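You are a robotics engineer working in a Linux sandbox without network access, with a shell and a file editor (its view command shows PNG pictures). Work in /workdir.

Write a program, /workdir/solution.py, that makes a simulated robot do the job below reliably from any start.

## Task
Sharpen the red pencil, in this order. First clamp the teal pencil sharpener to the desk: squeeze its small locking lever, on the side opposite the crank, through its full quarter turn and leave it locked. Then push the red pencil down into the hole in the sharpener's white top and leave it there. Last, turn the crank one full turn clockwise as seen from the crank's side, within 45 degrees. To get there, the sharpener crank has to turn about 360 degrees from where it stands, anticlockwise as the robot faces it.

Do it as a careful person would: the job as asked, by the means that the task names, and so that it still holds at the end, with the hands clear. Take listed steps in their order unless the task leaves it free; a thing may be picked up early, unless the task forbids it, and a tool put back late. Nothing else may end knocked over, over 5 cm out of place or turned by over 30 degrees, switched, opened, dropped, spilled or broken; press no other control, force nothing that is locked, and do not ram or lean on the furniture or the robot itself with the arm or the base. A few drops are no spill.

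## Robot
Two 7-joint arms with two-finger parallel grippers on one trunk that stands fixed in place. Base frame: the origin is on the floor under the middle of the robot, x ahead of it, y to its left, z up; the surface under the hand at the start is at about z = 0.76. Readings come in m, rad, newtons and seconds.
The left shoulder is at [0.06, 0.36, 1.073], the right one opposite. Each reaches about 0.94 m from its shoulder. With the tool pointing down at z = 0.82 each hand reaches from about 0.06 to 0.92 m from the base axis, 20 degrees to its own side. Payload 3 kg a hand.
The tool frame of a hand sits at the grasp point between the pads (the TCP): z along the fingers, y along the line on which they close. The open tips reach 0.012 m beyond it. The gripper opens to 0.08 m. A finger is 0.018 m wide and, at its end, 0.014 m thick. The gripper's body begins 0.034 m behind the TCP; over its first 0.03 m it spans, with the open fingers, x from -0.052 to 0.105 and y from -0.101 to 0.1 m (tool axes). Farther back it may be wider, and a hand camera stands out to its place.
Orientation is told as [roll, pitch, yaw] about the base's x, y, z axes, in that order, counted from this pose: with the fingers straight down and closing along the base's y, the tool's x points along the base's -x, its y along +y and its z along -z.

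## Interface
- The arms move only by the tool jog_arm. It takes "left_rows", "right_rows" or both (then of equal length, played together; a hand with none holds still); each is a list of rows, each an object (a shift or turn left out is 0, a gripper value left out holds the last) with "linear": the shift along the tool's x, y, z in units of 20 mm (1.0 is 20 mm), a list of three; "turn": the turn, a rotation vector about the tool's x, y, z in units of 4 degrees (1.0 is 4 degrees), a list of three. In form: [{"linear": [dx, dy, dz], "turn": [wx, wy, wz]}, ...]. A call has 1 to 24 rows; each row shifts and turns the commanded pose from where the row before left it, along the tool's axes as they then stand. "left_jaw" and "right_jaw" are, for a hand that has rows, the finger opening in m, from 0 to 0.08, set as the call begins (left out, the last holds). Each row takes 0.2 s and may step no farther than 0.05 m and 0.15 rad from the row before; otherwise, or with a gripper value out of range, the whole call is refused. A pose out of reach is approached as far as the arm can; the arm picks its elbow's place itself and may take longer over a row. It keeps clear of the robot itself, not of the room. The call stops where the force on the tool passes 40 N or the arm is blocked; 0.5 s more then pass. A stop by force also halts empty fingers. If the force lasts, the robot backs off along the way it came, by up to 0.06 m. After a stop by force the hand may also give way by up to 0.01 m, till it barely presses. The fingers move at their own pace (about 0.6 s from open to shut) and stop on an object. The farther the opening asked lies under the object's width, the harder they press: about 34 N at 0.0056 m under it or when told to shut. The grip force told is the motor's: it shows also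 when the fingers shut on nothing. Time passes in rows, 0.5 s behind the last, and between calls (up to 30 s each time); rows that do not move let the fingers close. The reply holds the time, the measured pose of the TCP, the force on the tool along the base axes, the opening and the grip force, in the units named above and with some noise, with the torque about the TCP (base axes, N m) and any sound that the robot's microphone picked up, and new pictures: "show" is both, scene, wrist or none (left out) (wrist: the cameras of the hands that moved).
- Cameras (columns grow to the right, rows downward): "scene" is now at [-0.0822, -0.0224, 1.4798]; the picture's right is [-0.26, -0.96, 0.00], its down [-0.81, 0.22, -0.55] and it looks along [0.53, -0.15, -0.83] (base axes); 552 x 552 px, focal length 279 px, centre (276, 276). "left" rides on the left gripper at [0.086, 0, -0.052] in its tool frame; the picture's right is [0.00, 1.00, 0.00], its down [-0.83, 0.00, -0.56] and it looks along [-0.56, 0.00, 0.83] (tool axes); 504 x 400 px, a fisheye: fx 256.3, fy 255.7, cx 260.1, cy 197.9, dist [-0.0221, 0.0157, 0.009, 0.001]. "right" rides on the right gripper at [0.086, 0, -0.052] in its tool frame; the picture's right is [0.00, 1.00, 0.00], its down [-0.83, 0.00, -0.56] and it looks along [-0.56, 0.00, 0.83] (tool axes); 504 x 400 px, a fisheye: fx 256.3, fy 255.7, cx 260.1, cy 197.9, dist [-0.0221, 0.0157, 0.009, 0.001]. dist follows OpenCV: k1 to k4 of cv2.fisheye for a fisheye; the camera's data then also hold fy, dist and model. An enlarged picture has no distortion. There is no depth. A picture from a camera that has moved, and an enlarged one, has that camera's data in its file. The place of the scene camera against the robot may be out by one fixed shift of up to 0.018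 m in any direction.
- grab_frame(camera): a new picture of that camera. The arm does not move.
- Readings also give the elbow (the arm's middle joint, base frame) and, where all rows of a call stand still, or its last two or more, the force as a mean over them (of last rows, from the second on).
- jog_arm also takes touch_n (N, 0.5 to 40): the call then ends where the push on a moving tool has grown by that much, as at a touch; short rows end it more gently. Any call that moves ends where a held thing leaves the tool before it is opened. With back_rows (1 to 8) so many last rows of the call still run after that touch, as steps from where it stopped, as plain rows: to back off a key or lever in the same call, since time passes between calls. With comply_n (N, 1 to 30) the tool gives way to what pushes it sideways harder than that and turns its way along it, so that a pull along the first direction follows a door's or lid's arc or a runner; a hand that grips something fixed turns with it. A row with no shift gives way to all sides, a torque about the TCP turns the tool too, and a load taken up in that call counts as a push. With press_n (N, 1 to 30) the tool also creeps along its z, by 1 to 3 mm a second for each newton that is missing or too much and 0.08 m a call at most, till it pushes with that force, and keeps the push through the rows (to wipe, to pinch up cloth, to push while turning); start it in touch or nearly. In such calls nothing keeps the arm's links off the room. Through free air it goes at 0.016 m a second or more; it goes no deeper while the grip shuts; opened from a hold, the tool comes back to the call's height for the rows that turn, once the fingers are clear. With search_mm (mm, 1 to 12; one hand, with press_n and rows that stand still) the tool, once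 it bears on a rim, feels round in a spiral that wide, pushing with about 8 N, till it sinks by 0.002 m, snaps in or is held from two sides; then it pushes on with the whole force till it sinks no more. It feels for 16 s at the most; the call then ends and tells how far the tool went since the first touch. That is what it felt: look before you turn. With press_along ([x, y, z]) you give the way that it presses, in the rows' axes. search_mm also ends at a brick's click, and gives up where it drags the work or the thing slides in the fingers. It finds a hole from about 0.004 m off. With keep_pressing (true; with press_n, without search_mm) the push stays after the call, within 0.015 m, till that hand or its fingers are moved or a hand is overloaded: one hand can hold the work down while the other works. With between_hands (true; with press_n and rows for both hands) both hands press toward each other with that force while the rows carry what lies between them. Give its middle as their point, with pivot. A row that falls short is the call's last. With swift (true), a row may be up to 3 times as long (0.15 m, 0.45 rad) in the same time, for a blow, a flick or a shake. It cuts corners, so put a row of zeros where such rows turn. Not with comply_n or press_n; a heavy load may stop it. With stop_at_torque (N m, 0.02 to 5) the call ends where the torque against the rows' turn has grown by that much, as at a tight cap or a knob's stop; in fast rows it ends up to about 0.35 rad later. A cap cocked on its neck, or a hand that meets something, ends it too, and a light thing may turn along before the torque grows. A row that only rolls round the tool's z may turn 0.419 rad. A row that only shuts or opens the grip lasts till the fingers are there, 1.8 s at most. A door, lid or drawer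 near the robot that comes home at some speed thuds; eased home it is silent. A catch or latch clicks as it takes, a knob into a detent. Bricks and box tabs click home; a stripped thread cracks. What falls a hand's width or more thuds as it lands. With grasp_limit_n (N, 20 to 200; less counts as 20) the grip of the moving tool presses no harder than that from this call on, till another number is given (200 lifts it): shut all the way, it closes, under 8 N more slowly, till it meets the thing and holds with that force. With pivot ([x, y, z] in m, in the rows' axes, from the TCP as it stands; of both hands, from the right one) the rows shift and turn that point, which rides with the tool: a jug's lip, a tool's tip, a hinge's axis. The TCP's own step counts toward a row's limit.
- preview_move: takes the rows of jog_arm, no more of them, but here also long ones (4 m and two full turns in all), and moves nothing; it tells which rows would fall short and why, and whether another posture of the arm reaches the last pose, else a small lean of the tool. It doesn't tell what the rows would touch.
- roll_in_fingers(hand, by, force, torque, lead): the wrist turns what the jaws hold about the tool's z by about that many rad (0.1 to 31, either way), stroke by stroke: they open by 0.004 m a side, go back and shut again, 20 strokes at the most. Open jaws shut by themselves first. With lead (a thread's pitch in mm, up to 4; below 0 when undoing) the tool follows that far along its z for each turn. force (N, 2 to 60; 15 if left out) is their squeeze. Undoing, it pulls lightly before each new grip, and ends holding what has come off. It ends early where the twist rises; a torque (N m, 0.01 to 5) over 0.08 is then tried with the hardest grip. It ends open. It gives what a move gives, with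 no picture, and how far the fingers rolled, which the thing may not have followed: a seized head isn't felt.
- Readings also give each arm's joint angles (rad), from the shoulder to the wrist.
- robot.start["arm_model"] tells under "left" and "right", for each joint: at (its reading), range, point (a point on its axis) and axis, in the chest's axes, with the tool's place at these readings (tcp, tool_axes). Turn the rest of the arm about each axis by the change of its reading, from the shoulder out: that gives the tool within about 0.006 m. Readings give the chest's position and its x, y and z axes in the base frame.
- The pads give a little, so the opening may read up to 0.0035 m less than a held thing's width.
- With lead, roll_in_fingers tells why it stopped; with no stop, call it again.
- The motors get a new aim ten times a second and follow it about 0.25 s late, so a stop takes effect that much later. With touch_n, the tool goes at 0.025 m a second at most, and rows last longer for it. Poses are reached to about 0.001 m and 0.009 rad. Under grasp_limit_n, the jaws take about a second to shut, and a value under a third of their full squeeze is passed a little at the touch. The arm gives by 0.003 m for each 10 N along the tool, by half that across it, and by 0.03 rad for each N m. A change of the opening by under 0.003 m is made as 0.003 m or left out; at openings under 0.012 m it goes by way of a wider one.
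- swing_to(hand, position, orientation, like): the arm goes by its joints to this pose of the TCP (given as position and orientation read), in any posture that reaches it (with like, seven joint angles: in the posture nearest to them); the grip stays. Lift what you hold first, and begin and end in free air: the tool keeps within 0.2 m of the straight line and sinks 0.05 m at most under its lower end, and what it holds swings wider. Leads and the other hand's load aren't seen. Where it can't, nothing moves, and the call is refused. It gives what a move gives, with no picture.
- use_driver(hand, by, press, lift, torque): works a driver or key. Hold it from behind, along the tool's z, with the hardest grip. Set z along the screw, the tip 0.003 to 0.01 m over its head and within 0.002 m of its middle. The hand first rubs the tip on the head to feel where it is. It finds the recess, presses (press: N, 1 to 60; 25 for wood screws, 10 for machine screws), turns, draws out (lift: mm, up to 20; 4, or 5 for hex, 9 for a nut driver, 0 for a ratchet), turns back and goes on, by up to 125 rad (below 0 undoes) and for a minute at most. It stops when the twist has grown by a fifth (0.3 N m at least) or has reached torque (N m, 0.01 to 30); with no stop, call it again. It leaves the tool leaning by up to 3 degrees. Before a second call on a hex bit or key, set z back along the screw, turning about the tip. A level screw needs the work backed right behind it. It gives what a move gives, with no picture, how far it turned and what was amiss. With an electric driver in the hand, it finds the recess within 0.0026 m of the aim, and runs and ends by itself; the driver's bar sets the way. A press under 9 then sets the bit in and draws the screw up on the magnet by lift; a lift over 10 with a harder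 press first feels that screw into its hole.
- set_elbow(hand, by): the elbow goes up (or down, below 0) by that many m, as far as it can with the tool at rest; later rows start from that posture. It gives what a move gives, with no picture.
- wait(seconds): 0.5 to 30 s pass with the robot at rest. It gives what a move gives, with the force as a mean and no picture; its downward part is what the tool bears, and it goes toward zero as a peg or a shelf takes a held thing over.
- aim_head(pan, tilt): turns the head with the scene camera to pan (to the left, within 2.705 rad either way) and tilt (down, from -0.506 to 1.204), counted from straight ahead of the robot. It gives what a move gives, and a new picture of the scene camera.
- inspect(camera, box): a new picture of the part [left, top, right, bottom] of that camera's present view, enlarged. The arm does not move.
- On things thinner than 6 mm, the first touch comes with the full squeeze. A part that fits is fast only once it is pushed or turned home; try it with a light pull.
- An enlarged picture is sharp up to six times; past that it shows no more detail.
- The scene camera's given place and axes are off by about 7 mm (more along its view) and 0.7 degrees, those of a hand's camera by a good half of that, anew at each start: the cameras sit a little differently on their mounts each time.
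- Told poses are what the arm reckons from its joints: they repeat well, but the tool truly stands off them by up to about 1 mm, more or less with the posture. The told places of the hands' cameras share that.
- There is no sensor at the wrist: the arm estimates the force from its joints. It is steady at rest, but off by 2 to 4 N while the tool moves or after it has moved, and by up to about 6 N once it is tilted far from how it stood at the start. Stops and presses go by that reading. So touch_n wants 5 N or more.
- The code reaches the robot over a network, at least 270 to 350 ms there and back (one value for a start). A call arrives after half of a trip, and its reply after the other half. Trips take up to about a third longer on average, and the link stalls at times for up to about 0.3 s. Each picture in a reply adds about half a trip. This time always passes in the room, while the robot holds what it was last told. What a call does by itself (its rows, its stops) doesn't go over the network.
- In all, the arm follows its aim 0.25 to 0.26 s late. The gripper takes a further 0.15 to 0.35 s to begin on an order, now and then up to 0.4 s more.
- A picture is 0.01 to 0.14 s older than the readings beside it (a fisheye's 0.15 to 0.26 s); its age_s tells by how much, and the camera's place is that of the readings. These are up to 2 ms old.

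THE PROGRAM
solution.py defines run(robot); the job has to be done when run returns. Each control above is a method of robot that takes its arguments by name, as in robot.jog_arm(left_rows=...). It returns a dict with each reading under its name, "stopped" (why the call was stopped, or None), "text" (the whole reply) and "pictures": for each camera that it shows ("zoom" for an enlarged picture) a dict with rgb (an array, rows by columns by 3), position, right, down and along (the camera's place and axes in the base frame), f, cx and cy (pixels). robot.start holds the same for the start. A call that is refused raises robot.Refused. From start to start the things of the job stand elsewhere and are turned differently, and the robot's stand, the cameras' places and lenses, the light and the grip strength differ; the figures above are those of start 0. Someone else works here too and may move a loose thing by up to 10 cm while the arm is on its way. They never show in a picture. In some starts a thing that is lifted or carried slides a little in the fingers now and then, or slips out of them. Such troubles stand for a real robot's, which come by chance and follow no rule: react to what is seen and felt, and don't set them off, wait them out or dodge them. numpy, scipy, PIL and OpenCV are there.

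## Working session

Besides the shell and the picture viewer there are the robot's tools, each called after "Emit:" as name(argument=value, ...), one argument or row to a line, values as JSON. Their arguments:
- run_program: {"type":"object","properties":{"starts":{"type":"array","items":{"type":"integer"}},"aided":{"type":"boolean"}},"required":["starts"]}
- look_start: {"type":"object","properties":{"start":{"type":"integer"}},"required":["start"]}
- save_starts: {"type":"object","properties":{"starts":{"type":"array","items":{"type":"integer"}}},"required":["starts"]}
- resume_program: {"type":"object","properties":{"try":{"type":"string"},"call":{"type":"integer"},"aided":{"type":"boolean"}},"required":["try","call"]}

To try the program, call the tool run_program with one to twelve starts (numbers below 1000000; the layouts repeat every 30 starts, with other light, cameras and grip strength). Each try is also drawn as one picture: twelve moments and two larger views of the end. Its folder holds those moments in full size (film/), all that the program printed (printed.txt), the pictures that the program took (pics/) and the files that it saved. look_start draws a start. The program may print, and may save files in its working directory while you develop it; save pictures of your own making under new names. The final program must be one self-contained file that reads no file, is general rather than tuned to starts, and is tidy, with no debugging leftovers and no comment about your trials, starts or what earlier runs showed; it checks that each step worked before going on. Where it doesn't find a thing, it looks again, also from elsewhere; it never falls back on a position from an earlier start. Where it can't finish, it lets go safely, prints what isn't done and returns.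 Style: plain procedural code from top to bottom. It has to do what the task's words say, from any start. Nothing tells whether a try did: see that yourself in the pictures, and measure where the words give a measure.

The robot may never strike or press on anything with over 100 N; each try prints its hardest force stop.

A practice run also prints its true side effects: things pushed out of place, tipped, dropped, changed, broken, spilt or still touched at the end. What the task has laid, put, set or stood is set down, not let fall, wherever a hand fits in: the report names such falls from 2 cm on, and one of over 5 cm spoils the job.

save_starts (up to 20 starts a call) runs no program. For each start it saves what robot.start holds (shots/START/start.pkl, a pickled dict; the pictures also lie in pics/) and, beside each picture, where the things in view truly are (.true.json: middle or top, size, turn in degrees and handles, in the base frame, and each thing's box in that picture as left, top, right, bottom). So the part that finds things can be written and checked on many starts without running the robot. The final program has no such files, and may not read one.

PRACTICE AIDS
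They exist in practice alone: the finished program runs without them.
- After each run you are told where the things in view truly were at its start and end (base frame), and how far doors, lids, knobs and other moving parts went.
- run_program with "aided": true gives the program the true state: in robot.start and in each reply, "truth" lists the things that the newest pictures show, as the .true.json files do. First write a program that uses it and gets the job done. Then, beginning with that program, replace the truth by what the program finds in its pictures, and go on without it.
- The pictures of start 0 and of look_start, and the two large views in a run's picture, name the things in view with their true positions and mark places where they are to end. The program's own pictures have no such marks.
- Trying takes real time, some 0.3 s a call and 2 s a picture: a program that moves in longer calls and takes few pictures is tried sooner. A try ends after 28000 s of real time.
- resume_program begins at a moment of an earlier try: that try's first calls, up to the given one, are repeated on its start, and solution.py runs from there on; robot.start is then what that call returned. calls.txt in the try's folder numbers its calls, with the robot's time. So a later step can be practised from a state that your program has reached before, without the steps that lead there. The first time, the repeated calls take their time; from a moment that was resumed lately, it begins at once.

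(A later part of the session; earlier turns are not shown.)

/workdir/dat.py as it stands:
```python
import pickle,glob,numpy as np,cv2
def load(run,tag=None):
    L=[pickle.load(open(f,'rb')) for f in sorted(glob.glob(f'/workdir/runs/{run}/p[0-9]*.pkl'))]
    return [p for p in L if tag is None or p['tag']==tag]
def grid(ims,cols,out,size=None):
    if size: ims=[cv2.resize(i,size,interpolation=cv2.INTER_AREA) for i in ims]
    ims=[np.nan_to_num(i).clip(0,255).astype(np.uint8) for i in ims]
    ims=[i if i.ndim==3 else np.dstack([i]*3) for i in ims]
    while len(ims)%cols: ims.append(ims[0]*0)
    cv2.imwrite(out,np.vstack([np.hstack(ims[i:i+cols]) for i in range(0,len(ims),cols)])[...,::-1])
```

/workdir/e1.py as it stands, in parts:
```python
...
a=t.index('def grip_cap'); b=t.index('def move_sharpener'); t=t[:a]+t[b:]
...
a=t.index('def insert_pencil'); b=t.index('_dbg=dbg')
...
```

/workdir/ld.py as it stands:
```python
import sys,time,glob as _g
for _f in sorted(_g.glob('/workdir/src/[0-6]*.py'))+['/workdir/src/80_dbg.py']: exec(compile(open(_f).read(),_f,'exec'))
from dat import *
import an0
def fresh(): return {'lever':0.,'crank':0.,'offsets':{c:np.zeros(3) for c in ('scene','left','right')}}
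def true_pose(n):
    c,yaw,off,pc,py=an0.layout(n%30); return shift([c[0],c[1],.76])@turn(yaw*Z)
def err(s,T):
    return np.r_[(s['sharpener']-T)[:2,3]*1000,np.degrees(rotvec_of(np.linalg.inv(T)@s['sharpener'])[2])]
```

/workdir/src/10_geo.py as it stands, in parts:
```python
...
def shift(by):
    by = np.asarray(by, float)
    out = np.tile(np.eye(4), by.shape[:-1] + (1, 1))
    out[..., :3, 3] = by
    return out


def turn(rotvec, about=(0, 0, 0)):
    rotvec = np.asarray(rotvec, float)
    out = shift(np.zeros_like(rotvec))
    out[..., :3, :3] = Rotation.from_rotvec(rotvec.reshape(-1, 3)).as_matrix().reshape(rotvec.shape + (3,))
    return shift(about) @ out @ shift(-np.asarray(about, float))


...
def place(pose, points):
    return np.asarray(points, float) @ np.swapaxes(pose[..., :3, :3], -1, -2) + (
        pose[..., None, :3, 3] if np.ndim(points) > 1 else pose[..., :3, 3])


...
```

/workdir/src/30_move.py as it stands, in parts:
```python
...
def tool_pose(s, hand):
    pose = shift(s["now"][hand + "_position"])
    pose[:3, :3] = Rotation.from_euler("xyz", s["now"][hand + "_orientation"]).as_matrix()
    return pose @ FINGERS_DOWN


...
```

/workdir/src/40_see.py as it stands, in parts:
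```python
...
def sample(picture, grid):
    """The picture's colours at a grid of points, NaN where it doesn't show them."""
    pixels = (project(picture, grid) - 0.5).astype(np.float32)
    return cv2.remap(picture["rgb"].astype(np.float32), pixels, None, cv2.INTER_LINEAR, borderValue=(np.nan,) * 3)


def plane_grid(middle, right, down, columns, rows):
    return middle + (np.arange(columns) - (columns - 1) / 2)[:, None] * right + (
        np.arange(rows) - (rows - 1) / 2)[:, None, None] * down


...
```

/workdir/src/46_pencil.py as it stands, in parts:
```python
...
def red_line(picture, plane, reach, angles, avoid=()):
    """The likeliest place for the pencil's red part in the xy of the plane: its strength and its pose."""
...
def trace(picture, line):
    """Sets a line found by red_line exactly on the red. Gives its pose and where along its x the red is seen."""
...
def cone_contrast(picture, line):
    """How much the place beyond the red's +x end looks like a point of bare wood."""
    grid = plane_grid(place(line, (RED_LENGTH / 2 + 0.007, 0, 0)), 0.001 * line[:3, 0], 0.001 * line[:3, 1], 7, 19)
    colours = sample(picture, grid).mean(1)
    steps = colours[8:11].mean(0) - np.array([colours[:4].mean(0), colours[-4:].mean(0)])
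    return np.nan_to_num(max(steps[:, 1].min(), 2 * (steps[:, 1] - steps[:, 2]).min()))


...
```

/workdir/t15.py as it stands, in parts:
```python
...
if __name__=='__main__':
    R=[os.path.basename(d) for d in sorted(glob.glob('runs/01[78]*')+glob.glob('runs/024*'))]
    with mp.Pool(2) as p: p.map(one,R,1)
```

```bash
cd /workdir && grep -n -B4 -A3 "stopped" runs/030_start165/dbg.txt | cut -c1-220 | sed -n 9,40p; for n in 151 150 167 157; do echo == $n; grep -E " (guess|close|hover|SETBACK|picked|held|stopped|SOUND) " runs/030_start$n/dbg.txt | cut -c1-200; done; python - <<'EOF'
from ld import *
L=[p for p in load('030_start165') if p['tag'] in('find','hover')][:12]
print([(p['tag'],p['camera'],round(p['time'])) for p in L])
grid([p['rgb'] for p in L],4,'v/a.png',(400,400))
EOF
```

```text
--
521-1463 pick right -0.05 2384 miss2368.5 lim1.2 elb3.1 deskB0.3 arm8.5 room2.6 | 17.07 miss0.4 lim0.3 roomB0.5
522-1478 arrived left [ 0.39 -0.2  -0.9   2.85 -0.36  0.45 -1.01] [ 0.41  0.09 -0.9 ]
523-1478 hover None [(76.0, np.float64(75.50000000000001)), 0.0]
524-1480 hover None [(200.5, np.float64(200.0)), 0.0]
525:1482 stopped left stopped in row 2 (left hand): the force on the tool passed its limit at 48 N (the readings are from after the stop); the commanded pose is now the measured one [-2.9, -2.0, 10.7]
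526-1482 down [ 4.51  2.49 42.4 ]
527-1484 SETBACK the fingers missed the pencil
528-1487 park left [  0.83   3.18   7.61   6.54 332.56]
== 151
310 guess scene 30.97269 [ 419.5  -303.75]
314 close right 0 5.5300446 [ 414.27 -288.86] [(128.5, np.float64(128.0)), -5.5300445556640625]
319 close right 50 47.55655 [ 415.36 -289.02] [(128.5, np.float64(128.0)), (129.5, np.float64(129.0)), -47.556549072265625]
331 hover [ 416.52 -289.61] [(131.0, np.float64(130.5)), -38.499847412109375]
334 hover [ 428.06 -226.36] [(130.0, np.float64(129.5)), -51.23876953125]
334 SETBACK the pencil is no longer where it was
359 guess scene 36.275024 [ 431.5  -236.25]
365 close right 0 64.56529 [ 425.76 -222.77] [(128.5, np.float64(128.0)), -64.56529235839844]
376 hover [ 428.23 -224.36] [(132.0, np.float64(131.5)), -47.82221984863281]
379 hover [ 429.23 -222.87] [(131.5, np.float64(131.0)), -46.421539306640625]
386 picked 0.0065
399 held scene [610.06 -95.11 984.42   0.86] model [610.07 -98.03 983.81   0.1 ]
401 held scene [611.33 -98.17 963.66   0.39] model [611.33 -97.62 963.41   0.36]
406 stopped left stopped in row 13 (left hand): the force on the tool changed by as much as was asked; the commanded pose now lies on the row's line, as far along as the tool got [0.0, -5.8, 2.8]
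== 150
314 guess scene 46.590267 [412.    72.75]
319 close left 0 42.922394 [408.9   76.42] [(137.5, np.float64(137.0)), -42.922393798828125]
333 hover [405.23  75.08] [(142.0, np.float64(141.50000000000003)), -38.85535430908203]
335 hover None [(150.5, np.float64(150.00000000000003)), 0.0]
335 SETBACK the pencil is no longer where it was
364 guess scene 46.895992 [413.5   72.75]
369 close left 0 46.392014 [408.87  76.49] [(137.5, np.float64(137.0)), -46.39201354980469]
384 hover [404.55  74.76] [(142.5, np.float64(142.00000000000003)), -50.61602783203125]
386 hover None [(150.5, np.float64(150.00000000000003)), 0.0]
394 picked 0.0057
406 held scene [576.02 -80.97 981.97   8.82] model [579.54 -71.36 983.95   0.33]
408 held scene [577.93 -73.15 963.99   0.2 ] model [578.25 -72.28 963.57   0.16]
414 stopped left stopped in row 14 (left hand): the force on the tool changed by as much as was asked; the commanded pose now lies on the row's line, as far along as the tool got [-0.4, 1.5, 0.2]
== 167
225 guess scene 46.46657 [307.    62.25]
230 close left 0 130.48053 [303.51  77.85] [(131.5, np.float64(131.0)), -130.48052978515625]
242 hover [304.59  76.9 ] [(133.5, np.float64(133.0)), -143.6785430908203]
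245 hover None [(0.0, 0), 0.0]
245 SETBACK the pencil is no longer where it was
267 guess scene 41.241226 [313.   -38.25]
272 close left 0 49.50879 [311.2  -22.77] [(131.5, np.float64(131.0)), -49.5087890625]
286 hover [312.51 -22.94] [(133.0, np.float64(132.5)), -77.86067199707031]
288 hover [312.1  -22.95] [(135.5, np.float64(135.0)), -48.90586853027344]
295 picked 0.0064
297 stopped left stopped in row 4 (left hand): the held thing left the tool; the commanded pose is now the measured one [-0.8, -0.6, 0.3]
297 SETBACK the left arm was stopped on its way: stopped in row 4 (left hand): the held thing left the tool; the commanded pose is now the measured one
318 guess scene 41.76697 [314.5  -36.75]
324 close left 0 50.80066 [311.92 -22.93] [(131.5, np.float64(131.0)), -50.8006591796875]
337 hover [312.86 -23.45] [(133.0, np.float64(132.5)), -83.26185607910156]
339 hover [313.17 -23.06] [(134.0, np.float64(133.5)), -50.91905212402344]
346 picked 0.0062
358 held scene [610.23  54.13 981.68   0.25] model [609.87  53.12 983.5    0.01]
361 held scene [608.92  52.45 964.98   0.3 ] model [608.92  52.44 964.18   0.25]
366 stopped left stopped in row 14 (left hand): the force on the tool changed by as much as was asked; the commanded pose now lies on the row's line, as far along as the tool got [-4.6, -0.5, -0.1]
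== 157
220 guess scene 27.258762 [ 383.5  -270.75]
225 close right 0 29.695236 [ 375.52 -271.73] [(128.5, np.float64(128.0)), -29.695236206054688]
229 close right 50 86.25401 [ 375.9  -272.21] [(128.5, np.float64(128.0)), (128.5, np.float64(128.0)), -86.25401306152344]
242 hover [ 376.3  -272.92] [(132.0, np.float64(131.5)), -75.13993072509766]
244 hover [ 376.37 -272.42] [(132.0, np.float64(131.5)), -77.09375]
252 picked 0.0066
262 held scene [590.9   59.67 985.67   0.17] model [591.59  61.63 983.     0.01]
264 held scene [591.82  61.   964.17   0.2 ] model [591.99  61.48 964.37   0.17]
269 stopped left stopped in row 14 (left hand): the force on the tool changed by as much as was asked; the commanded pose now lies on the row's line, as far along as the tool got [0.1, -2.8, 5.6]
291 stopped right stopped in row 3 (right hand): the force on the tool changed by as much as was asked; the commanded pose now lies on the row's line, as far along as the tool got [-1.9, -0.4, 2.3]
291 SETBACK the right arm was stopped on its way: stopped in row 3 (right hand): the force on the tool changed by as much as was asked; the commanded pose now lies on the row's line, as far along as t
[('find', 'scene', 226), ('find', 'right', 232), ('hover', 'left', 245), ('hover', 'left', 248), ('find', 'scene', 270), ('find', 'right', 277), ('find', 'left', 286), ('find', 'right', 293), ('find', 'right', 297), ('hover', 'right', 309), ('hover', 'right', 311), ('find', 'scene', 334)]
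```

View /workdir/v/a.png

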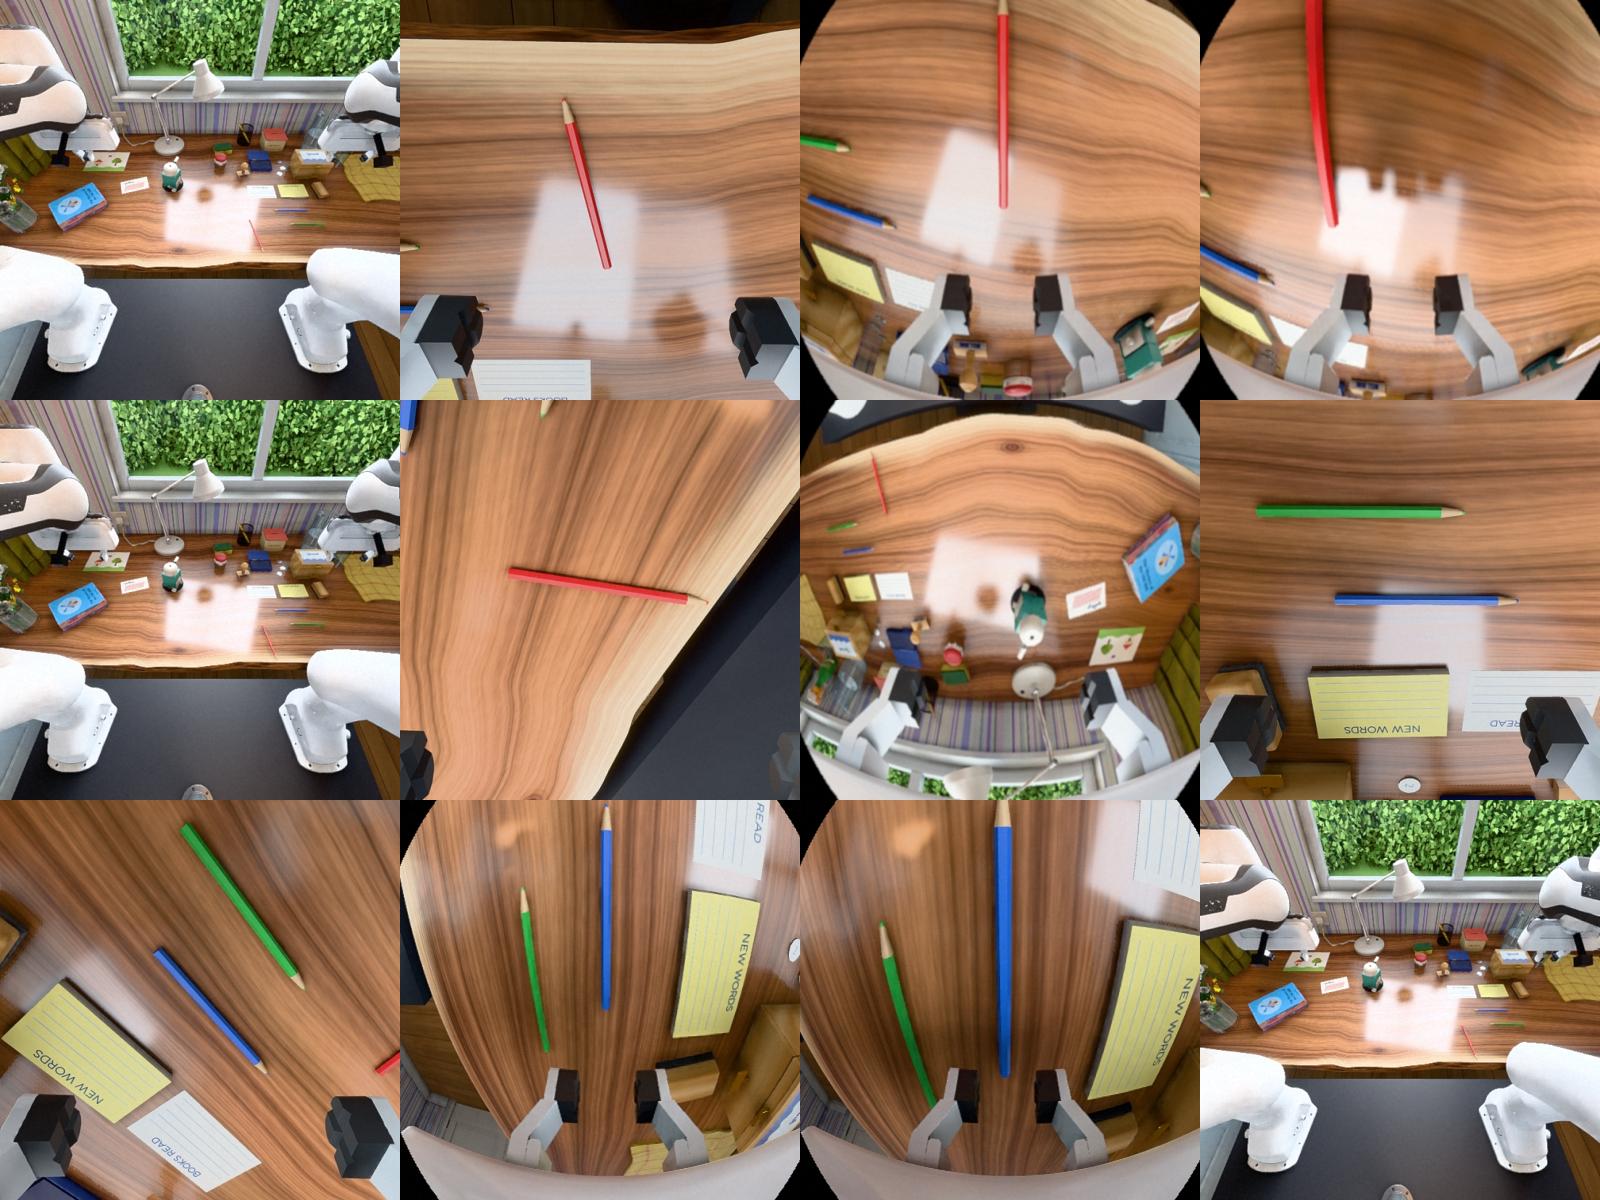

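```bash
cd /workdir && cat > t16.py <<'EOF'
from ld import *
import ld,os,pickle,re
def red_ridges(colours, cell):
    red = np.minimum(colours @ np.float32([1, -2, 1]), np.maximum(colours @ np.float32([2, -2, 0]), 0))
    red = cv2.GaussianBlur(np.nan_to_num(red), (0, 0), 0.001 / cell)
    return cv2.morphologyEx(red, cv2.MORPH_TOPHAT, cv2.getStructuringElement(cv2.MORPH_ELLIPSE, (int(0.016 / cell) | 1,) * 2))
ld.red_ridges=red_ridges
D=[]
for d in sorted(glob.glob('runs/01[78]*')+glob.glob('runs/024*')+glob.glob('runs/030*')):
    r=os.path.basename(d); L=[p for p in load(r) if p['tag'] in('find','hover') and p['camera']!='scene']
    if r=='030_start165': L=L[:4]+[p for p in L if 338<p['time']<342]
    for p in L:
        if p['tag']=='find' and 'dist' in p: continue
        a=p['along']; c=p['position']+a*(0.764-p['position'][2])/a[2]
        if p['tag']=='hover': c=place(p['arms'][p['camera']][0],(0.04,0,0))*(1,1,0)+0.764*Z
        st,line=red_line(p,shift(c),(0.13,0.13),range(0,180,3)); line,red=trace(p,line)
        if len(red)>150: D.append((r,p,line@shift((red[0]+red[-1])/2*X),np.ptp(red),len(red)/2,st))
        else: print('none',r,p['tag'],p['time'])
pickle.dump(D,open('v/pen.pkl','wb')); print(len(D))
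for tag in ('find','hover'):
    ims=[]
    for r,p,line,l,n,st in D:
        if p['tag']!=tag: continue
        c=cone_contrast(p,line)-cone_contrast(p,line@turn(np.pi*Z))
        if c<0: line=line@turn(np.pi*Z)
        im=np.hstack([sample(p,plane_grid(place(line,(k*0.068,0,0)),.00033*line[:3,0],.00033*line[:3,1],150,75)) for k in (-1,1)]); im=np.nan_to_num(im).astype(np.uint8).copy()
        cv2.putText(im,f'{r[1:3]}_{r[9:]} L{l*1000:.0f} c{abs(c):.0f} s{st:.0f}',(2,12),0,.42,(0,0,0),1); ims.append(im)
    grid(ims,5,f'v/{tag}.png')
EOF
python t16.py
```

```text
none 030_start167 hover 244.8
106
```

View /workdir/v/find.png

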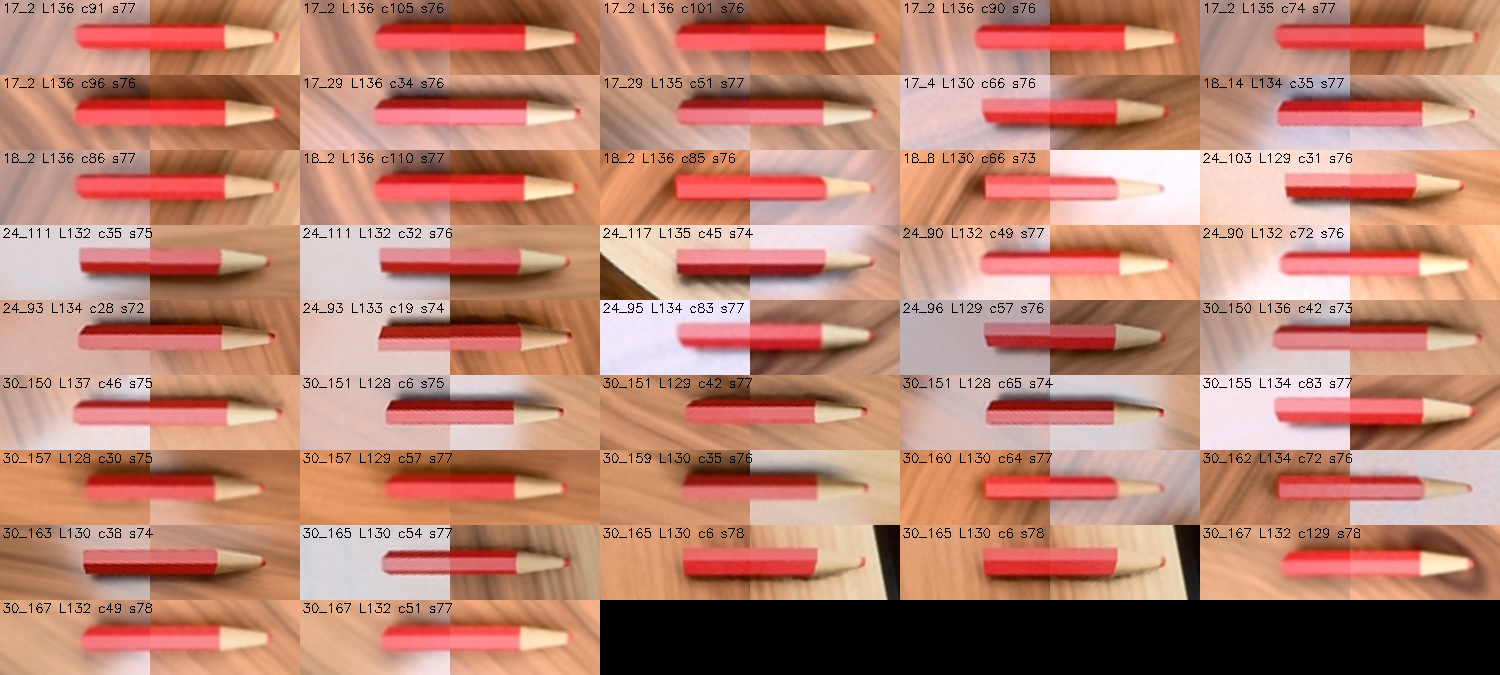

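View /workdir/v/hover.png

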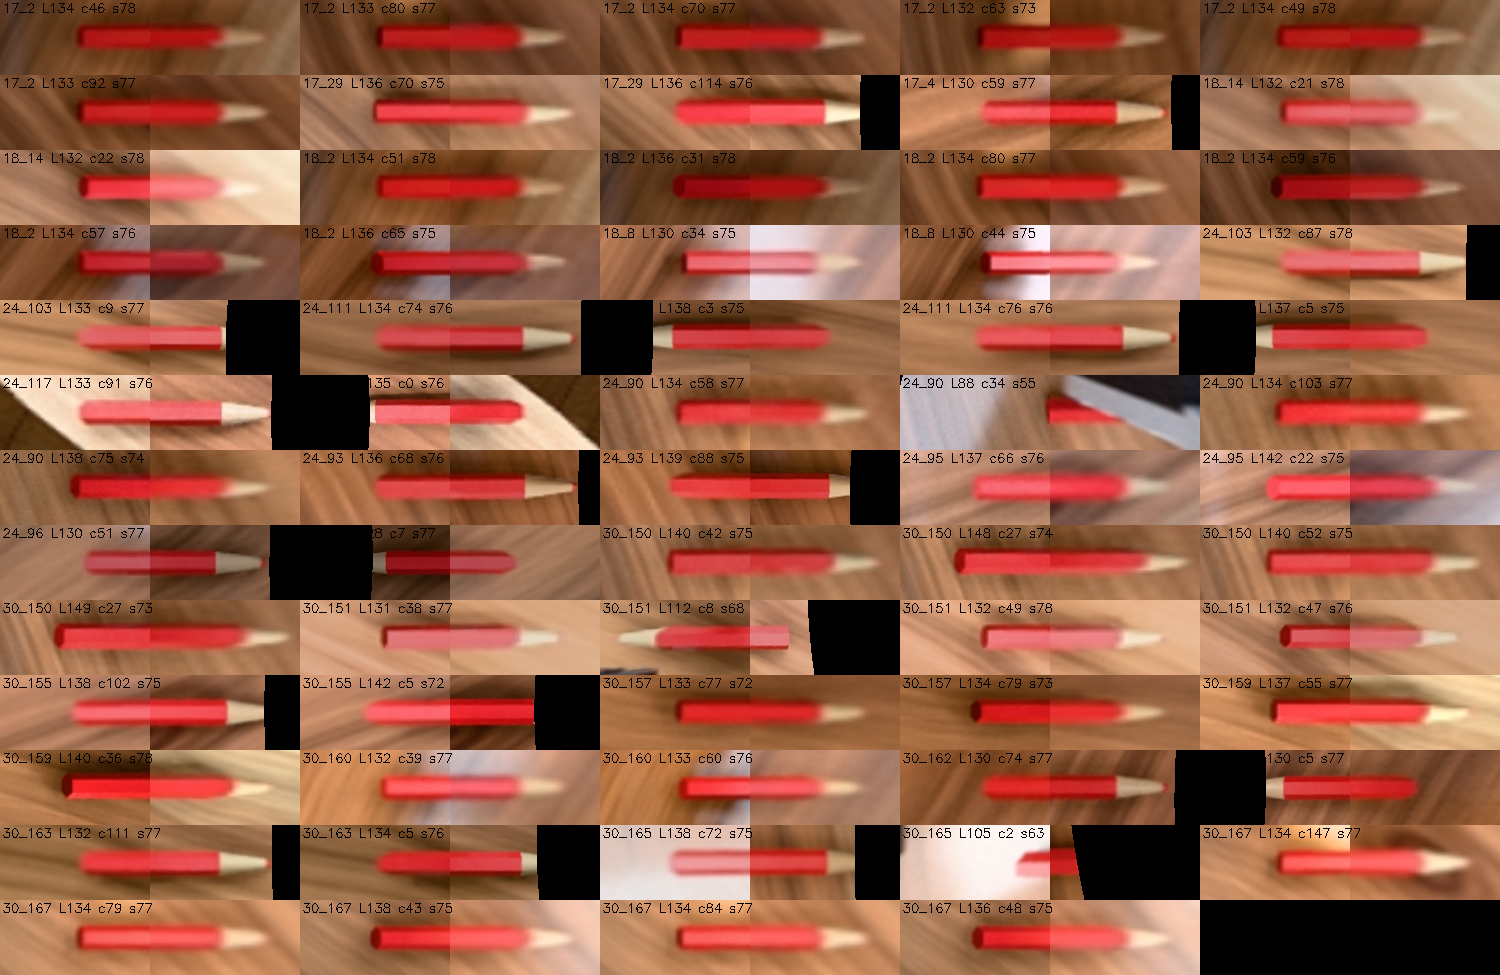

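```bash
cd /workdir && cat > t17.py <<'EOF'
from ld import *
import pickle
D=pickle.load(open('v/pen.pkl','rb'))
def redness(colours):
    return np.nan_to_num(np.minimum(colours @ np.float32([1, -2, 1]), np.maximum(colours @ np.float32([2, -2, 0]), 0)))
def point_contrast(picture, end):
    colours = sample(picture, plane_grid(place(end, 0.014 * X), 0.0005 * end[:3, 0], 0.0005 * end[:3, 1], 41, 37))
    wood = colours[:, :13].mean(1)
    steps = wood[16:21].mean(0) - np.array([wood[:7].mean(0), wood[-7:].mean(0)])
    red = redness(colours)
    dot = cv2.GaussianBlur(red, (0, 0), 1.2) - cv2.GaussianBlur(red, (0, 0), 5)
    return np.nan_to_num(max(steps[:, 1].min(), 2 * (steps[:, 1] - steps[:, 2]).min())), dot[15:22, 21:35].max()
for r,p,line,l,n,st in D:
    if p['tag']!='find': continue
    c=cone_contrast(p,line)-cone_contrast(p,line@turn(np.pi*Z))
    if c<0: line=line@turn(np.pi*Z)
    print(r,np.round([point_contrast(p,line@turn(a*Z)@shift(l/2*X)) for a in (0,np.pi)]).ravel())
EOF
python t17.py | column -c 200
```

```text
bash: column: command not found
Exception ignored on flushing sys.stdout:
BrokenPipeError: [Errno 32] Broken pipe
```

```bash
cd /workdir && ls && wc -l src/*.py && cat build.sh && cat ed.py && cat src/00_head.py src/10_geo.py
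```

```text
__pycache__
an0.py
an1.py
an2.py
an3.py
an4.py
build.sh
dat.py
e1.py
e2.py
ed.py
ld.py
lib0.py
meas.py
meas2.py
mont.py
mp.py
o1.txt
o2.txt
pics
prof.py
runs
shots
solution.py
src
src_old1
start0
t1.py
t10.py
t11.py
t12.py
t13.py
t14.py
t15.py
t16.py
t17.py
t2.py
t3.py
t4.py
t5.py
t6.py
t7.py
t8.py
t9.py
tab.py
v
zm.py
   82 src/00_head.py
   82 src/10_geo.py
  284 src/20_plan.py
  118 src/30_move.py
   69 src/40_see.py
  153 src/42_sharp.py
   45 src/44_map.py
   89 src/46_pencil.py
  158 src/50_look.py
  278 src/60_job.py
   46 src/80_dbg.py
   29 src/90_aided.py
   29 src/91_collect.py
   26 src/92_clamp.py
 1488 total
#!/bin/bash
# build.sh aided | dev | final
cd /workdir/src
case $1 in
 aided) cat 00_head.py 10_geo.py 20_plan.py 30_move.py 60_job.py 80_dbg.py 90_aided.py > ../solution.py;;
 dev) cat 00_head.py 10_geo.py 20_plan.py 30_move.py 4*.py 5*.py 60_job.py 80_dbg.py $2 > ../solution.py;;
 final) cat 00_head.py 10_geo.py 20_plan.py 30_move.py 4*.py 5*.py 60_job.py | grep -v '#DBG' > ../solution.py;;
esac
python -m py_compile ../solution.py && wc -l ../solution.py
def sub(f,a,b):
    f='/workdir/src/'+f; t=open(f).read(); assert t.count(a)==1,(f,a,t.count(a)); open(f,'w').write(t.replace(a,b))
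def redef(f,name,new):
    import re
    f='/workdir/src/'+f; t=open(f).read(); a=t.index('def '+name+'('); m=re.search(r'\n\n\n(?=\S)',t[a:]); b=a+m.start() if m else len(t.rstrip())
    open(f,'w').write(t[:a]+new.strip('\n')+t[b:])
"""Clamp the pencil sharpener, put the red pencil in and turn the crank once.

The sharpener's frame has its origin under the middle of its foot, x toward the
crank and z up. Poses are 4 x 4 matrices in the base frame unless said otherwise.
"""
import contextlib
import functools
import itertools

import cv2
import numpy as np
from scipy import ndimage, spatial
from scipy.optimize import least_squares
from scipy.spatial.transform import Rotation

SIDE = {"left": 1.0, "right": -1.0}
OTHER = {"left": "right", "right": "left"}
X, Y, Z = np.eye(3)
DEG = np.pi / 180
FINGERS_DOWN = np.diag([-1.0, 1.0, -1.0, 1.0])
DESK_Z = 0.76
CAMERA_AT = np.array([0.086, 0.0, -0.052])
CAMERA_AXES = np.array([[0.0, 1.0, 0.0], [-0.8264, 0.0, -0.5631], [-0.5631, 0.0, 0.8264]])
CAMERA_DIP = 55.7
WRIST_AT = np.array([0.0, 0.0, -0.2])
FINGER_END = np.array([0.0, 0.0, 0.012])
BALL = 0.05
WAY = 10
PARK = {"left": (0.38, 0.31, 1.12), "right": (0.38, -0.42, 1.12)}
STATIONS = {"left": [((0.36, 0.22, 1.25), 55), ((0.54, 0.3, 1.2), 0), ((0.54, 0.06, 1.2), 0)],
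            "right": [((0.36, -0.3, 1.25), -55), ((0.54, -0.36, 1.2), 0), ((0.54, -0.12, 1.2), 0)]}
DETOURS = np.array([(0, 0, 0.07), (0, 0.13, 0.03), (-0.08, 0.16, 0.02), (-0.1, 0, 0.05)])
TOO_RISKY = 8
CREEP, SLOW, MEDIUM, FAST = (0.004, 0.06), (0.008, 0.06), (0.02, 0.1), (0.04, 0.14)
MAP_CORNER, MAP_CELL, MAP_SHAPE = np.array([0.15, -0.7, 0.75]), 0.008, (110, 175, 72)

HOLE_MOUTH = np.array([0.0, 0.0, 0.12])
SHARPENER_MIDDLE = np.array([0.0, 0.0, 0.06])
HOLE_DEPTH = 0.035
LEVER_HUB = np.array([-0.049, 0.0, 0.022])
LEVER_ARM = 0.032
LOCKED = 80 * DEG
CRANK_HUB = np.array([0.061, 0.0, 0.068])
CRANK_ARM = 0.036
STROKE = 30 * DEG
PENCIL_LENGTH = 0.148
RED_LENGTH = 0.132
PENCIL_RADIUS = 0.004
PENCIL_DEPTH = 0.009
HOVER = 0.03

# Solids are given as middle, half sizes and the axis that they are round about (None for a box).
FOOT = ((0, 0, 0.003), (0.052, 0.052, 0.003), 2)
BODY = ((0, 0, 0.045), (0.0305, 0.0335, 0.039), None)
CAP = ((0, 0, 0.0975), (0.031, 0.031, 0.0135), 2)
CROWN = ((0, 0, 0.115), (0.023, 0.023, 0.005), 2)
KNOB = ((0, -0.043, 0.032), (0.006, 0.009, 0.006), 1)
TAB = ((-0.049, 0, 0.054), (0.008, 0.003, 0.008), None)
SHAFT = ((0.038, 0, 0.068), (0.007, 0.007, 0.007), 0)
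WEB = ((0.043, 0, 0.086), (0.0015, 0.005, 0.023), None)
HANDLE = ((0.0612, 0, 0.104), (0.0168, 0.0073, 0.0073), 0)
CRANK_SWEEP = ((0.06, 0, 0.068), (0.018, 0.044, 0.044), 0)
STANDING_PENCIL = ((0, 0, 0.18), (0.01, 0.01, 0.06), 2)
STEM = ((-0.042, 0, 0.036), (0.0015, 0.004, 0.016), None)
TRAY = ((0, -0.0335, 0.0325), (0.026, 0.001, 0.0165), None)
TEAL, WHITE, BLACK, STEEL = (1, 0, 0), (0, 1, 0), (0, 0, 1), (0, 0, 0)
PAINTED = [(FOOT, BLACK), (BODY, TEAL), (CAP, WHITE), (CROWN, WHITE), (TRAY, WHITE), (KNOB, WHITE), (SHAFT, STEEL)]
HOUSING = [FOOT, BODY, CAP, CROWN, KNOB, SHAFT]
HAND = [
    ((0, 0, -0.071), (0.019, 0.102, 0.037), None),
    ((-0.041, 0, -0.064), (0.011, 0.018, 0.019), None),
    ((0.092, 0, -0.068), (0.018, 0.013, 0.018), None),
    ((0.05, 0, -0.081), (0.03, 0.005, 0.012), None),
    ((0, 0, -0.135), (0.046, 0.046, 0.03), 2),
    ((0, 0, -0.127), (0.02, 0.1, 0.02), None),
]


class Upset(Exception):
    """Something did not go as planned, so the step has to be begun again."""


# ---------------------------------------------------------------- geometry

def unit(v):
    return v / np.linalg.norm(v, axis=-1, keepdims=True)


def shift(by):
    by = np.asarray(by, float)
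    out = np.tile(np.eye(4), by.shape[:-1] + (1, 1))
    out[..., :3, 3] = by
    return out


def turn(rotvec, about=(0, 0, 0)):
    rotvec = np.asarray(rotvec, float)
    out = shift(np.zeros_like(rotvec))
    out[..., :3, :3] = Rotation.from_rotvec(rotvec.reshape(-1, 3)).as_matrix().reshape(rotvec.shape + (3,))
    return shift(about) @ out @ shift(-np.asarray(about, float))


def rotvec_of(pose):
    return Rotation.from_matrix(pose[..., :3, :3].reshape(-1, 3, 3)).as_rotvec().reshape(pose.shape[:-2] + (3,))


def place(pose, points):
    return np.asarray(points, float) @ np.swapaxes(pose[..., :3, :3], -1, -2) + (
        pose[..., None, :3, 3] if np.ndim(points) > 1 else pose[..., :3, 3])


def moved_to(pose, position):
    return shift(position - pose[..., :3, 3]) @ pose


def between(start, end, part):
    """The pose that lies the given part of the way from start to end."""
    swing = turn(rotvec_of(np.linalg.inv(start) @ end) * part)
    return shift((end[..., :3, 3] - start[..., :3, 3]) * part) @ start @ swing


def apart(first, second):
    """How far two poses put a point 0.06 m out from their origin apart, at the most."""
    return np.linalg.norm((first - second)[:3, 3]) + 0.06 * np.linalg.norm(rotvec_of(np.linalg.inv(first) @ second))


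def level(pose):
    """The pose set upright on the desk."""
    return shift([*pose[:2, 3], DESK_Z]) @ turn(np.arctan2(pose[1, 0], pose[0, 0]) * Z)


def fingers(opening):
    return [solid for side in (-1, 1) for solid in (
        ((0, side * (opening / 2 + 0.007), 0.002), (0.009, 0.007, 0.010), None),
        ((0, side * (opening / 2 + 0.016), -0.022), (0.011, 0.010, 0.012), None))]


def skin(solids, spacing):
    """Points spread over the surfaces of the solids."""
    points = []
    for middle, half, axis in solids:
        grid = np.stack(np.meshgrid(*[np.linspace(-1, 1, 2 + int(2 * h / spacing)) for h in half]), -1).reshape(-1, 3)
        grid = grid[np.abs(grid).max(axis=1) == 1]
        if axis is not None:
            across = np.arange(3) != axis
            grid[:, across] /= np.maximum(np.linalg.norm(grid[:, across], axis=1, keepdims=True), 1)
        points.append(grid * half + middle)
    return np.concatenate(points)


def distance_to(solids, points):
    """The signed distance from each point to the nearest of the solids."""
    nearest = np.inf
    for middle, half, axis in solids:
        off = [np.abs(points[..., k] - middle[k]) for k in range(3)]
        if axis is None:
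            out = [off[k] - half[k] for k in range(3)]
        else:
            out = [off[axis] - half[axis], np.hypot(off[axis - 1], off[axis - 2]) - half[axis - 1]]
        outside = np.sqrt(sum(np.maximum(d, 0) ** 2 for d in out))
        nearest = np.minimum(nearest, outside + np.minimum(np.maximum.reduce(out), 0))
    return nearest
```

```bash
cd /workdir && cat src/46_pencil.py && cat t16.py t17.py ld.py dat.py
```

```text
# ---------------------------------------------------------------- seeing the pencil

def red_ridges(colours, cell):
    """How much redder than its surroundings each pixel is, counting only what is as thin as a pencil."""
    red = cv2.GaussianBlur(np.nan_to_num(colours @ np.float32([1, -2, 1])), (0, 0), 0.001 / cell)
    return cv2.morphologyEx(red, cv2.MORPH_TOPHAT, cv2.getStructuringElement(cv2.MORPH_ELLIPSE, (int(0.016 / cell) | 1,) * 2))


def red_line(picture, plane, reach, angles, avoid=()):
    """The likeliest place for the pencil's red part in the xy of the plane: its strength and its pose."""
    cell = 0.0015
    grid = plane_grid(plane[:3, 3], cell * plane[:3, 0], cell * plane[:3, 1], *[int(2 * r / cell) for r in reach])
    ridges = np.minimum(red_ridges(unhidden(picture, grid), cell), 80)
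    for pose in avoid:
        ridges[np.linalg.norm(grid - pose[:3, 3], axis=-1) < 0.06] = 0
    window = plane_grid(np.zeros(3), cell * X, cell * Y, 115, 115)
    options = []
    for angle in np.array(angles) * DEG:
        along, across, _ = np.abs(np.moveaxis(place(turn(-angle * Z), window), -1, 0))
        kernel = (across < 0.003) * (2.0 * (along < RED_LENGTH / 2) - (along < 0.085)) - 0.25 * (
            (np.abs(across - 0.012) < 0.003) & (along < RED_LENGTH / 2))
        response = cv2.filter2D(ridges, -1, kernel / (kernel > 0).sum(), borderType=cv2.BORDER_CONSTANT)
        options.append((response.max(), angle, response.argmax()))
    strength, angle, index = max(options)
    return strength, moved_to(plane @ turn(angle * Z), grid.reshape(-1, 3)[index])


def trace(picture, line):
    """Sets a line found by red_line exactly on the red. Gives its pose and where along its x the red is seen."""
    cell = 0.0005
    along, across = np.arange(-200, 201) * cell, np.arange(-40, 41) * cell
    for _ in range(2):
        grid = plane_grid(line[:3, 3], cell * line[:3, 0], cell * line[:3, 1], len(along), len(across))
        ridges = red_ridges(unhidden(picture, grid), cell) * (np.abs(across) < 0.009)[:, None]
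        level = np.percentile(ridges.max(0), 70)
        red = ndimage.binary_opening(ridges[34:47].mean(0) > max(0.35 * level, 20), np.ones(10))
        if red.sum() < 40:
            break
        weights = np.clip(ridges[:, red] / ridges[:, red].max(0) - 0.3, 0, 0.3)
        middles = across @ weights / weights.sum(0)
        slope, offset = least_squares(lambda v: v[0] * along[red] + v[1] - middles, [0, 0], loss="cauchy", f_scale=0.0005).x
        line = line @ shift(offset * Y) @ turn(slope * Z)
    return line, along[red]


def cone_contrast(picture, line):
    """How much the place beyond the red's +x end looks like a point of bare wood."""
    grid = plane_grid(place(line, (RED_LENGTH / 2 + 0.007, 0, 0)), 0.001 * line[:3, 0], 0.001 * line[:3, 1], 7, 19)
    colours = sample(picture, grid).mean(1)
    steps = colours[8:11].mean(0) - np.array([colours[:4].mean(0), colours[-4:].mean(0)])
    return np.nan_to_num(max(steps[:, 1].min(), 2 * (steps[:, 1] - steps[:, 2]).min()))


def lying_pencil(pictures, near):
    """The pose of the pencil on the desk near a place, x toward its point; None if it isn't seen there."""
    lines, lead = [], 0
    for picture in pictures:
        line, red = trace(picture, red_line(picture, shift(near[:3, 3]), (0.13, 0.13), range(0, 180, 3))[1])
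        dbg_list.append((len(red) * 0.5, np.ptp(red) * 1000 if len(red) else 0))  #DBG
        if len(red) > 220 and abs(np.ptp(red) - RED_LENGTH) < 0.012:
            line = line @ shift((red[0] + red[-1]) / 2 * X)
            if lines and line[:3, 0] @ lines[0][:3, 0] < 0:
                line = line @ turn(np.pi * Z)
            lead += cone_contrast(picture, line) - cone_contrast(picture, line @ turn(np.pi * Z))
            lines.append(line)
    dbg_list.append(float(lead))  #DBG
    if not lines:
        return None, 0
    line = between(lines[0], lines[-1], 0.5) @ turn(np.pi * (lead < 0) * Z)
    return line @ shift((PENCIL_LENGTH - RED_LENGTH) / 2 * X), abs(lead)


def pencil_over_hole(s, picture, expected):
    """The pencil at or over the hole as the picture shows it in the xz of its expected pose.

    Gives its pose, told by the lower end of its red, and the length over which red is seen; or None.
    The sharpener in the same picture shows how far the camera is off.
    """
    quality, off = sighting(s, picture, 0.04 if picture["camera"] == "scene" else 0.01)
    picture = dict(picture, position=picture["position"] - off)
    plane = expected @ turn(90 * DEG * X)
    line, red = trace(picture, red_line(picture, plane, (0.12, 0.08), range(-45, 46, 3))[1])
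    dbg(s, "over hole", picture["camera"], quality, off * 1000, len(red) / 2, np.ptp(red) * 1000 if len(red) else 0)  #DBG
    if quality < 0.4 or len(red) < 130:
        return None
    lower_end = red[-1] - PENCIL_RADIUS * np.tan(np.arcsin(unit(line[:3, 3] - picture["position"]) @ line[:3, 0]))
    return line @ shift((lower_end + PENCIL_LENGTH / 2 - RED_LENGTH) * X) @ turn(-90 * DEG * X), lower_end - red[0]


from ld import *
import ld,os,pickle,re
def red_ridges(colours, cell):
    red = np.minimum(colours @ np.float32([1, -2, 1]), np.maximum(colours @ np.float32([2, -2, 0]), 0))
    red = cv2.GaussianBlur(np.nan_to_num(red), (0, 0), 0.001 / cell)
    return cv2.morphologyEx(red, cv2.MORPH_TOPHAT, cv2.getStructuringElement(cv2.MORPH_ELLIPSE, (int(0.016 / cell) | 1,) * 2))
ld.red_ridges=red_ridges
D=[]
for d in sorted(glob.glob('runs/01[78]*')+glob.glob('runs/024*')+glob.glob('runs/030*')):
    r=os.path.basename(d); L=[p for p in load(r) if p['tag'] in('find','hover') and p['camera']!='scene']
    if r=='030_start165': L=L[:4]+[p for p in L if 338<p['time']<342]
    for p in L:
        if p['tag']=='find' and 'dist' in p: continue
        a=p['along']; c=p['position']+a*(0.764-p['position'][2])/a[2]
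        if p['tag']=='hover': c=place(p['arms'][p['camera']][0],(0.04,0,0))*(1,1,0)+0.764*Z
        st,line=red_line(p,shift(c),(0.13,0.13),range(0,180,3)); line,red=trace(p,line)
        if len(red)>150: D.append((r,p,line@shift((red[0]+red[-1])/2*X),np.ptp(red),len(red)/2,st))
        else: print('none',r,p['tag'],p['time'])
pickle.dump(D,open('v/pen.pkl','wb')); print(len(D))
for tag in ('find','hover'):
    ims=[]
    for r,p,line,l,n,st in D:
        if p['tag']!=tag: continue
        c=cone_contrast(p,line)-cone_contrast(p,line@turn(np.pi*Z))
        if c<0: line=line@turn(np.pi*Z)
        im=np.hstack([sample(p,plane_grid(place(line,(k*0.068,0,0)),.00033*line[:3,0],.00033*line[:3,1],150,75)) for k in (-1,1)]); im=np.nan_to_num(im).astype(np.uint8).copy()
        cv2.putText(im,f'{r[1:3]}_{r[9:]} L{l*1000:.0f} c{abs(c):.0f} s{st:.0f}',(2,12),0,.42,(0,0,0),1); ims.append(im)
    grid(ims,5,f'v/{tag}.png')
from ld import *
import pickle
D=pickle.load(open('v/pen.pkl','rb'))
def redness(colours):
    return np.nan_to_num(np.minimum(colours @ np.float32([1, -2, 1]), np.maximum(colours @ np.float32([2, -2, 0]), 0)))
def point_contrast(picture, end):
    colours = sample(picture, plane_grid(place(end, 0.014 * X), 0.0005 * end[:3, 0], 0.0005 * end[:3, 1], 41, 37))
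    wood = colours[:, :13].mean(1)
    steps = wood[16:21].mean(0) - np.array([wood[:7].mean(0), wood[-7:].mean(0)])
    red = redness(colours)
    dot = cv2.GaussianBlur(red, (0, 0), 1.2) - cv2.GaussianBlur(red, (0, 0), 5)
    return np.nan_to_num(max(steps[:, 1].min(), 2 * (steps[:, 1] - steps[:, 2]).min())), dot[15:22, 21:35].max()
for r,p,line,l,n,st in D:
    if p['tag']!='find': continue
    c=cone_contrast(p,line)-cone_contrast(p,line@turn(np.pi*Z))
    if c<0: line=line@turn(np.pi*Z)
    print(r,np.round([point_contrast(p,line@turn(a*Z)@shift(l/2*X)) for a in (0,np.pi)]).ravel())
import sys,time,glob as _g
for _f in sorted(_g.glob('/workdir/src/[0-6]*.py'))+['/workdir/src/80_dbg.py']: exec(compile(open(_f).read(),_f,'exec'))
from dat import *
import an0
def fresh(): return {'lever':0.,'crank':0.,'offsets':{c:np.zeros(3) for c in ('scene','left','right')}}
def true_pose(n):
    c,yaw,off,pc,py=an0.layout(n%30); return shift([c[0],c[1],.76])@turn(yaw*Z)
def err(s,T):
    return np.r_[(s['sharpener']-T)[:2,3]*1000,np.degrees(rotvec_of(np.linalg.inv(T)@s['sharpener'])[2])]
import pickle,glob,numpy as np,cv2
def load(run,tag=None):
    L=[pickle.load(open(f,'rb')) for f in sorted(glob.glob(f'/workdir/runs/{run}/p[0-9]*.pkl'))]
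    return [p for p in L if tag is None or p['tag']==tag]
def grid(ims,cols,out,size=None):
    if size: ims=[cv2.resize(i,size,interpolation=cv2.INTER_AREA) for i in ims]
    ims=[np.nan_to_num(i).clip(0,255).astype(np.uint8) for i in ims]
    ims=[i if i.ndim==3 else np.dstack([i]*3) for i in ims]
    while len(ims)%cols: ims.append(ims[0]*0)
    cv2.imwrite(out,np.vstack([np.hstack(ims[i:i+cols]) for i in range(0,len(ims),cols)])[...,::-1])
```

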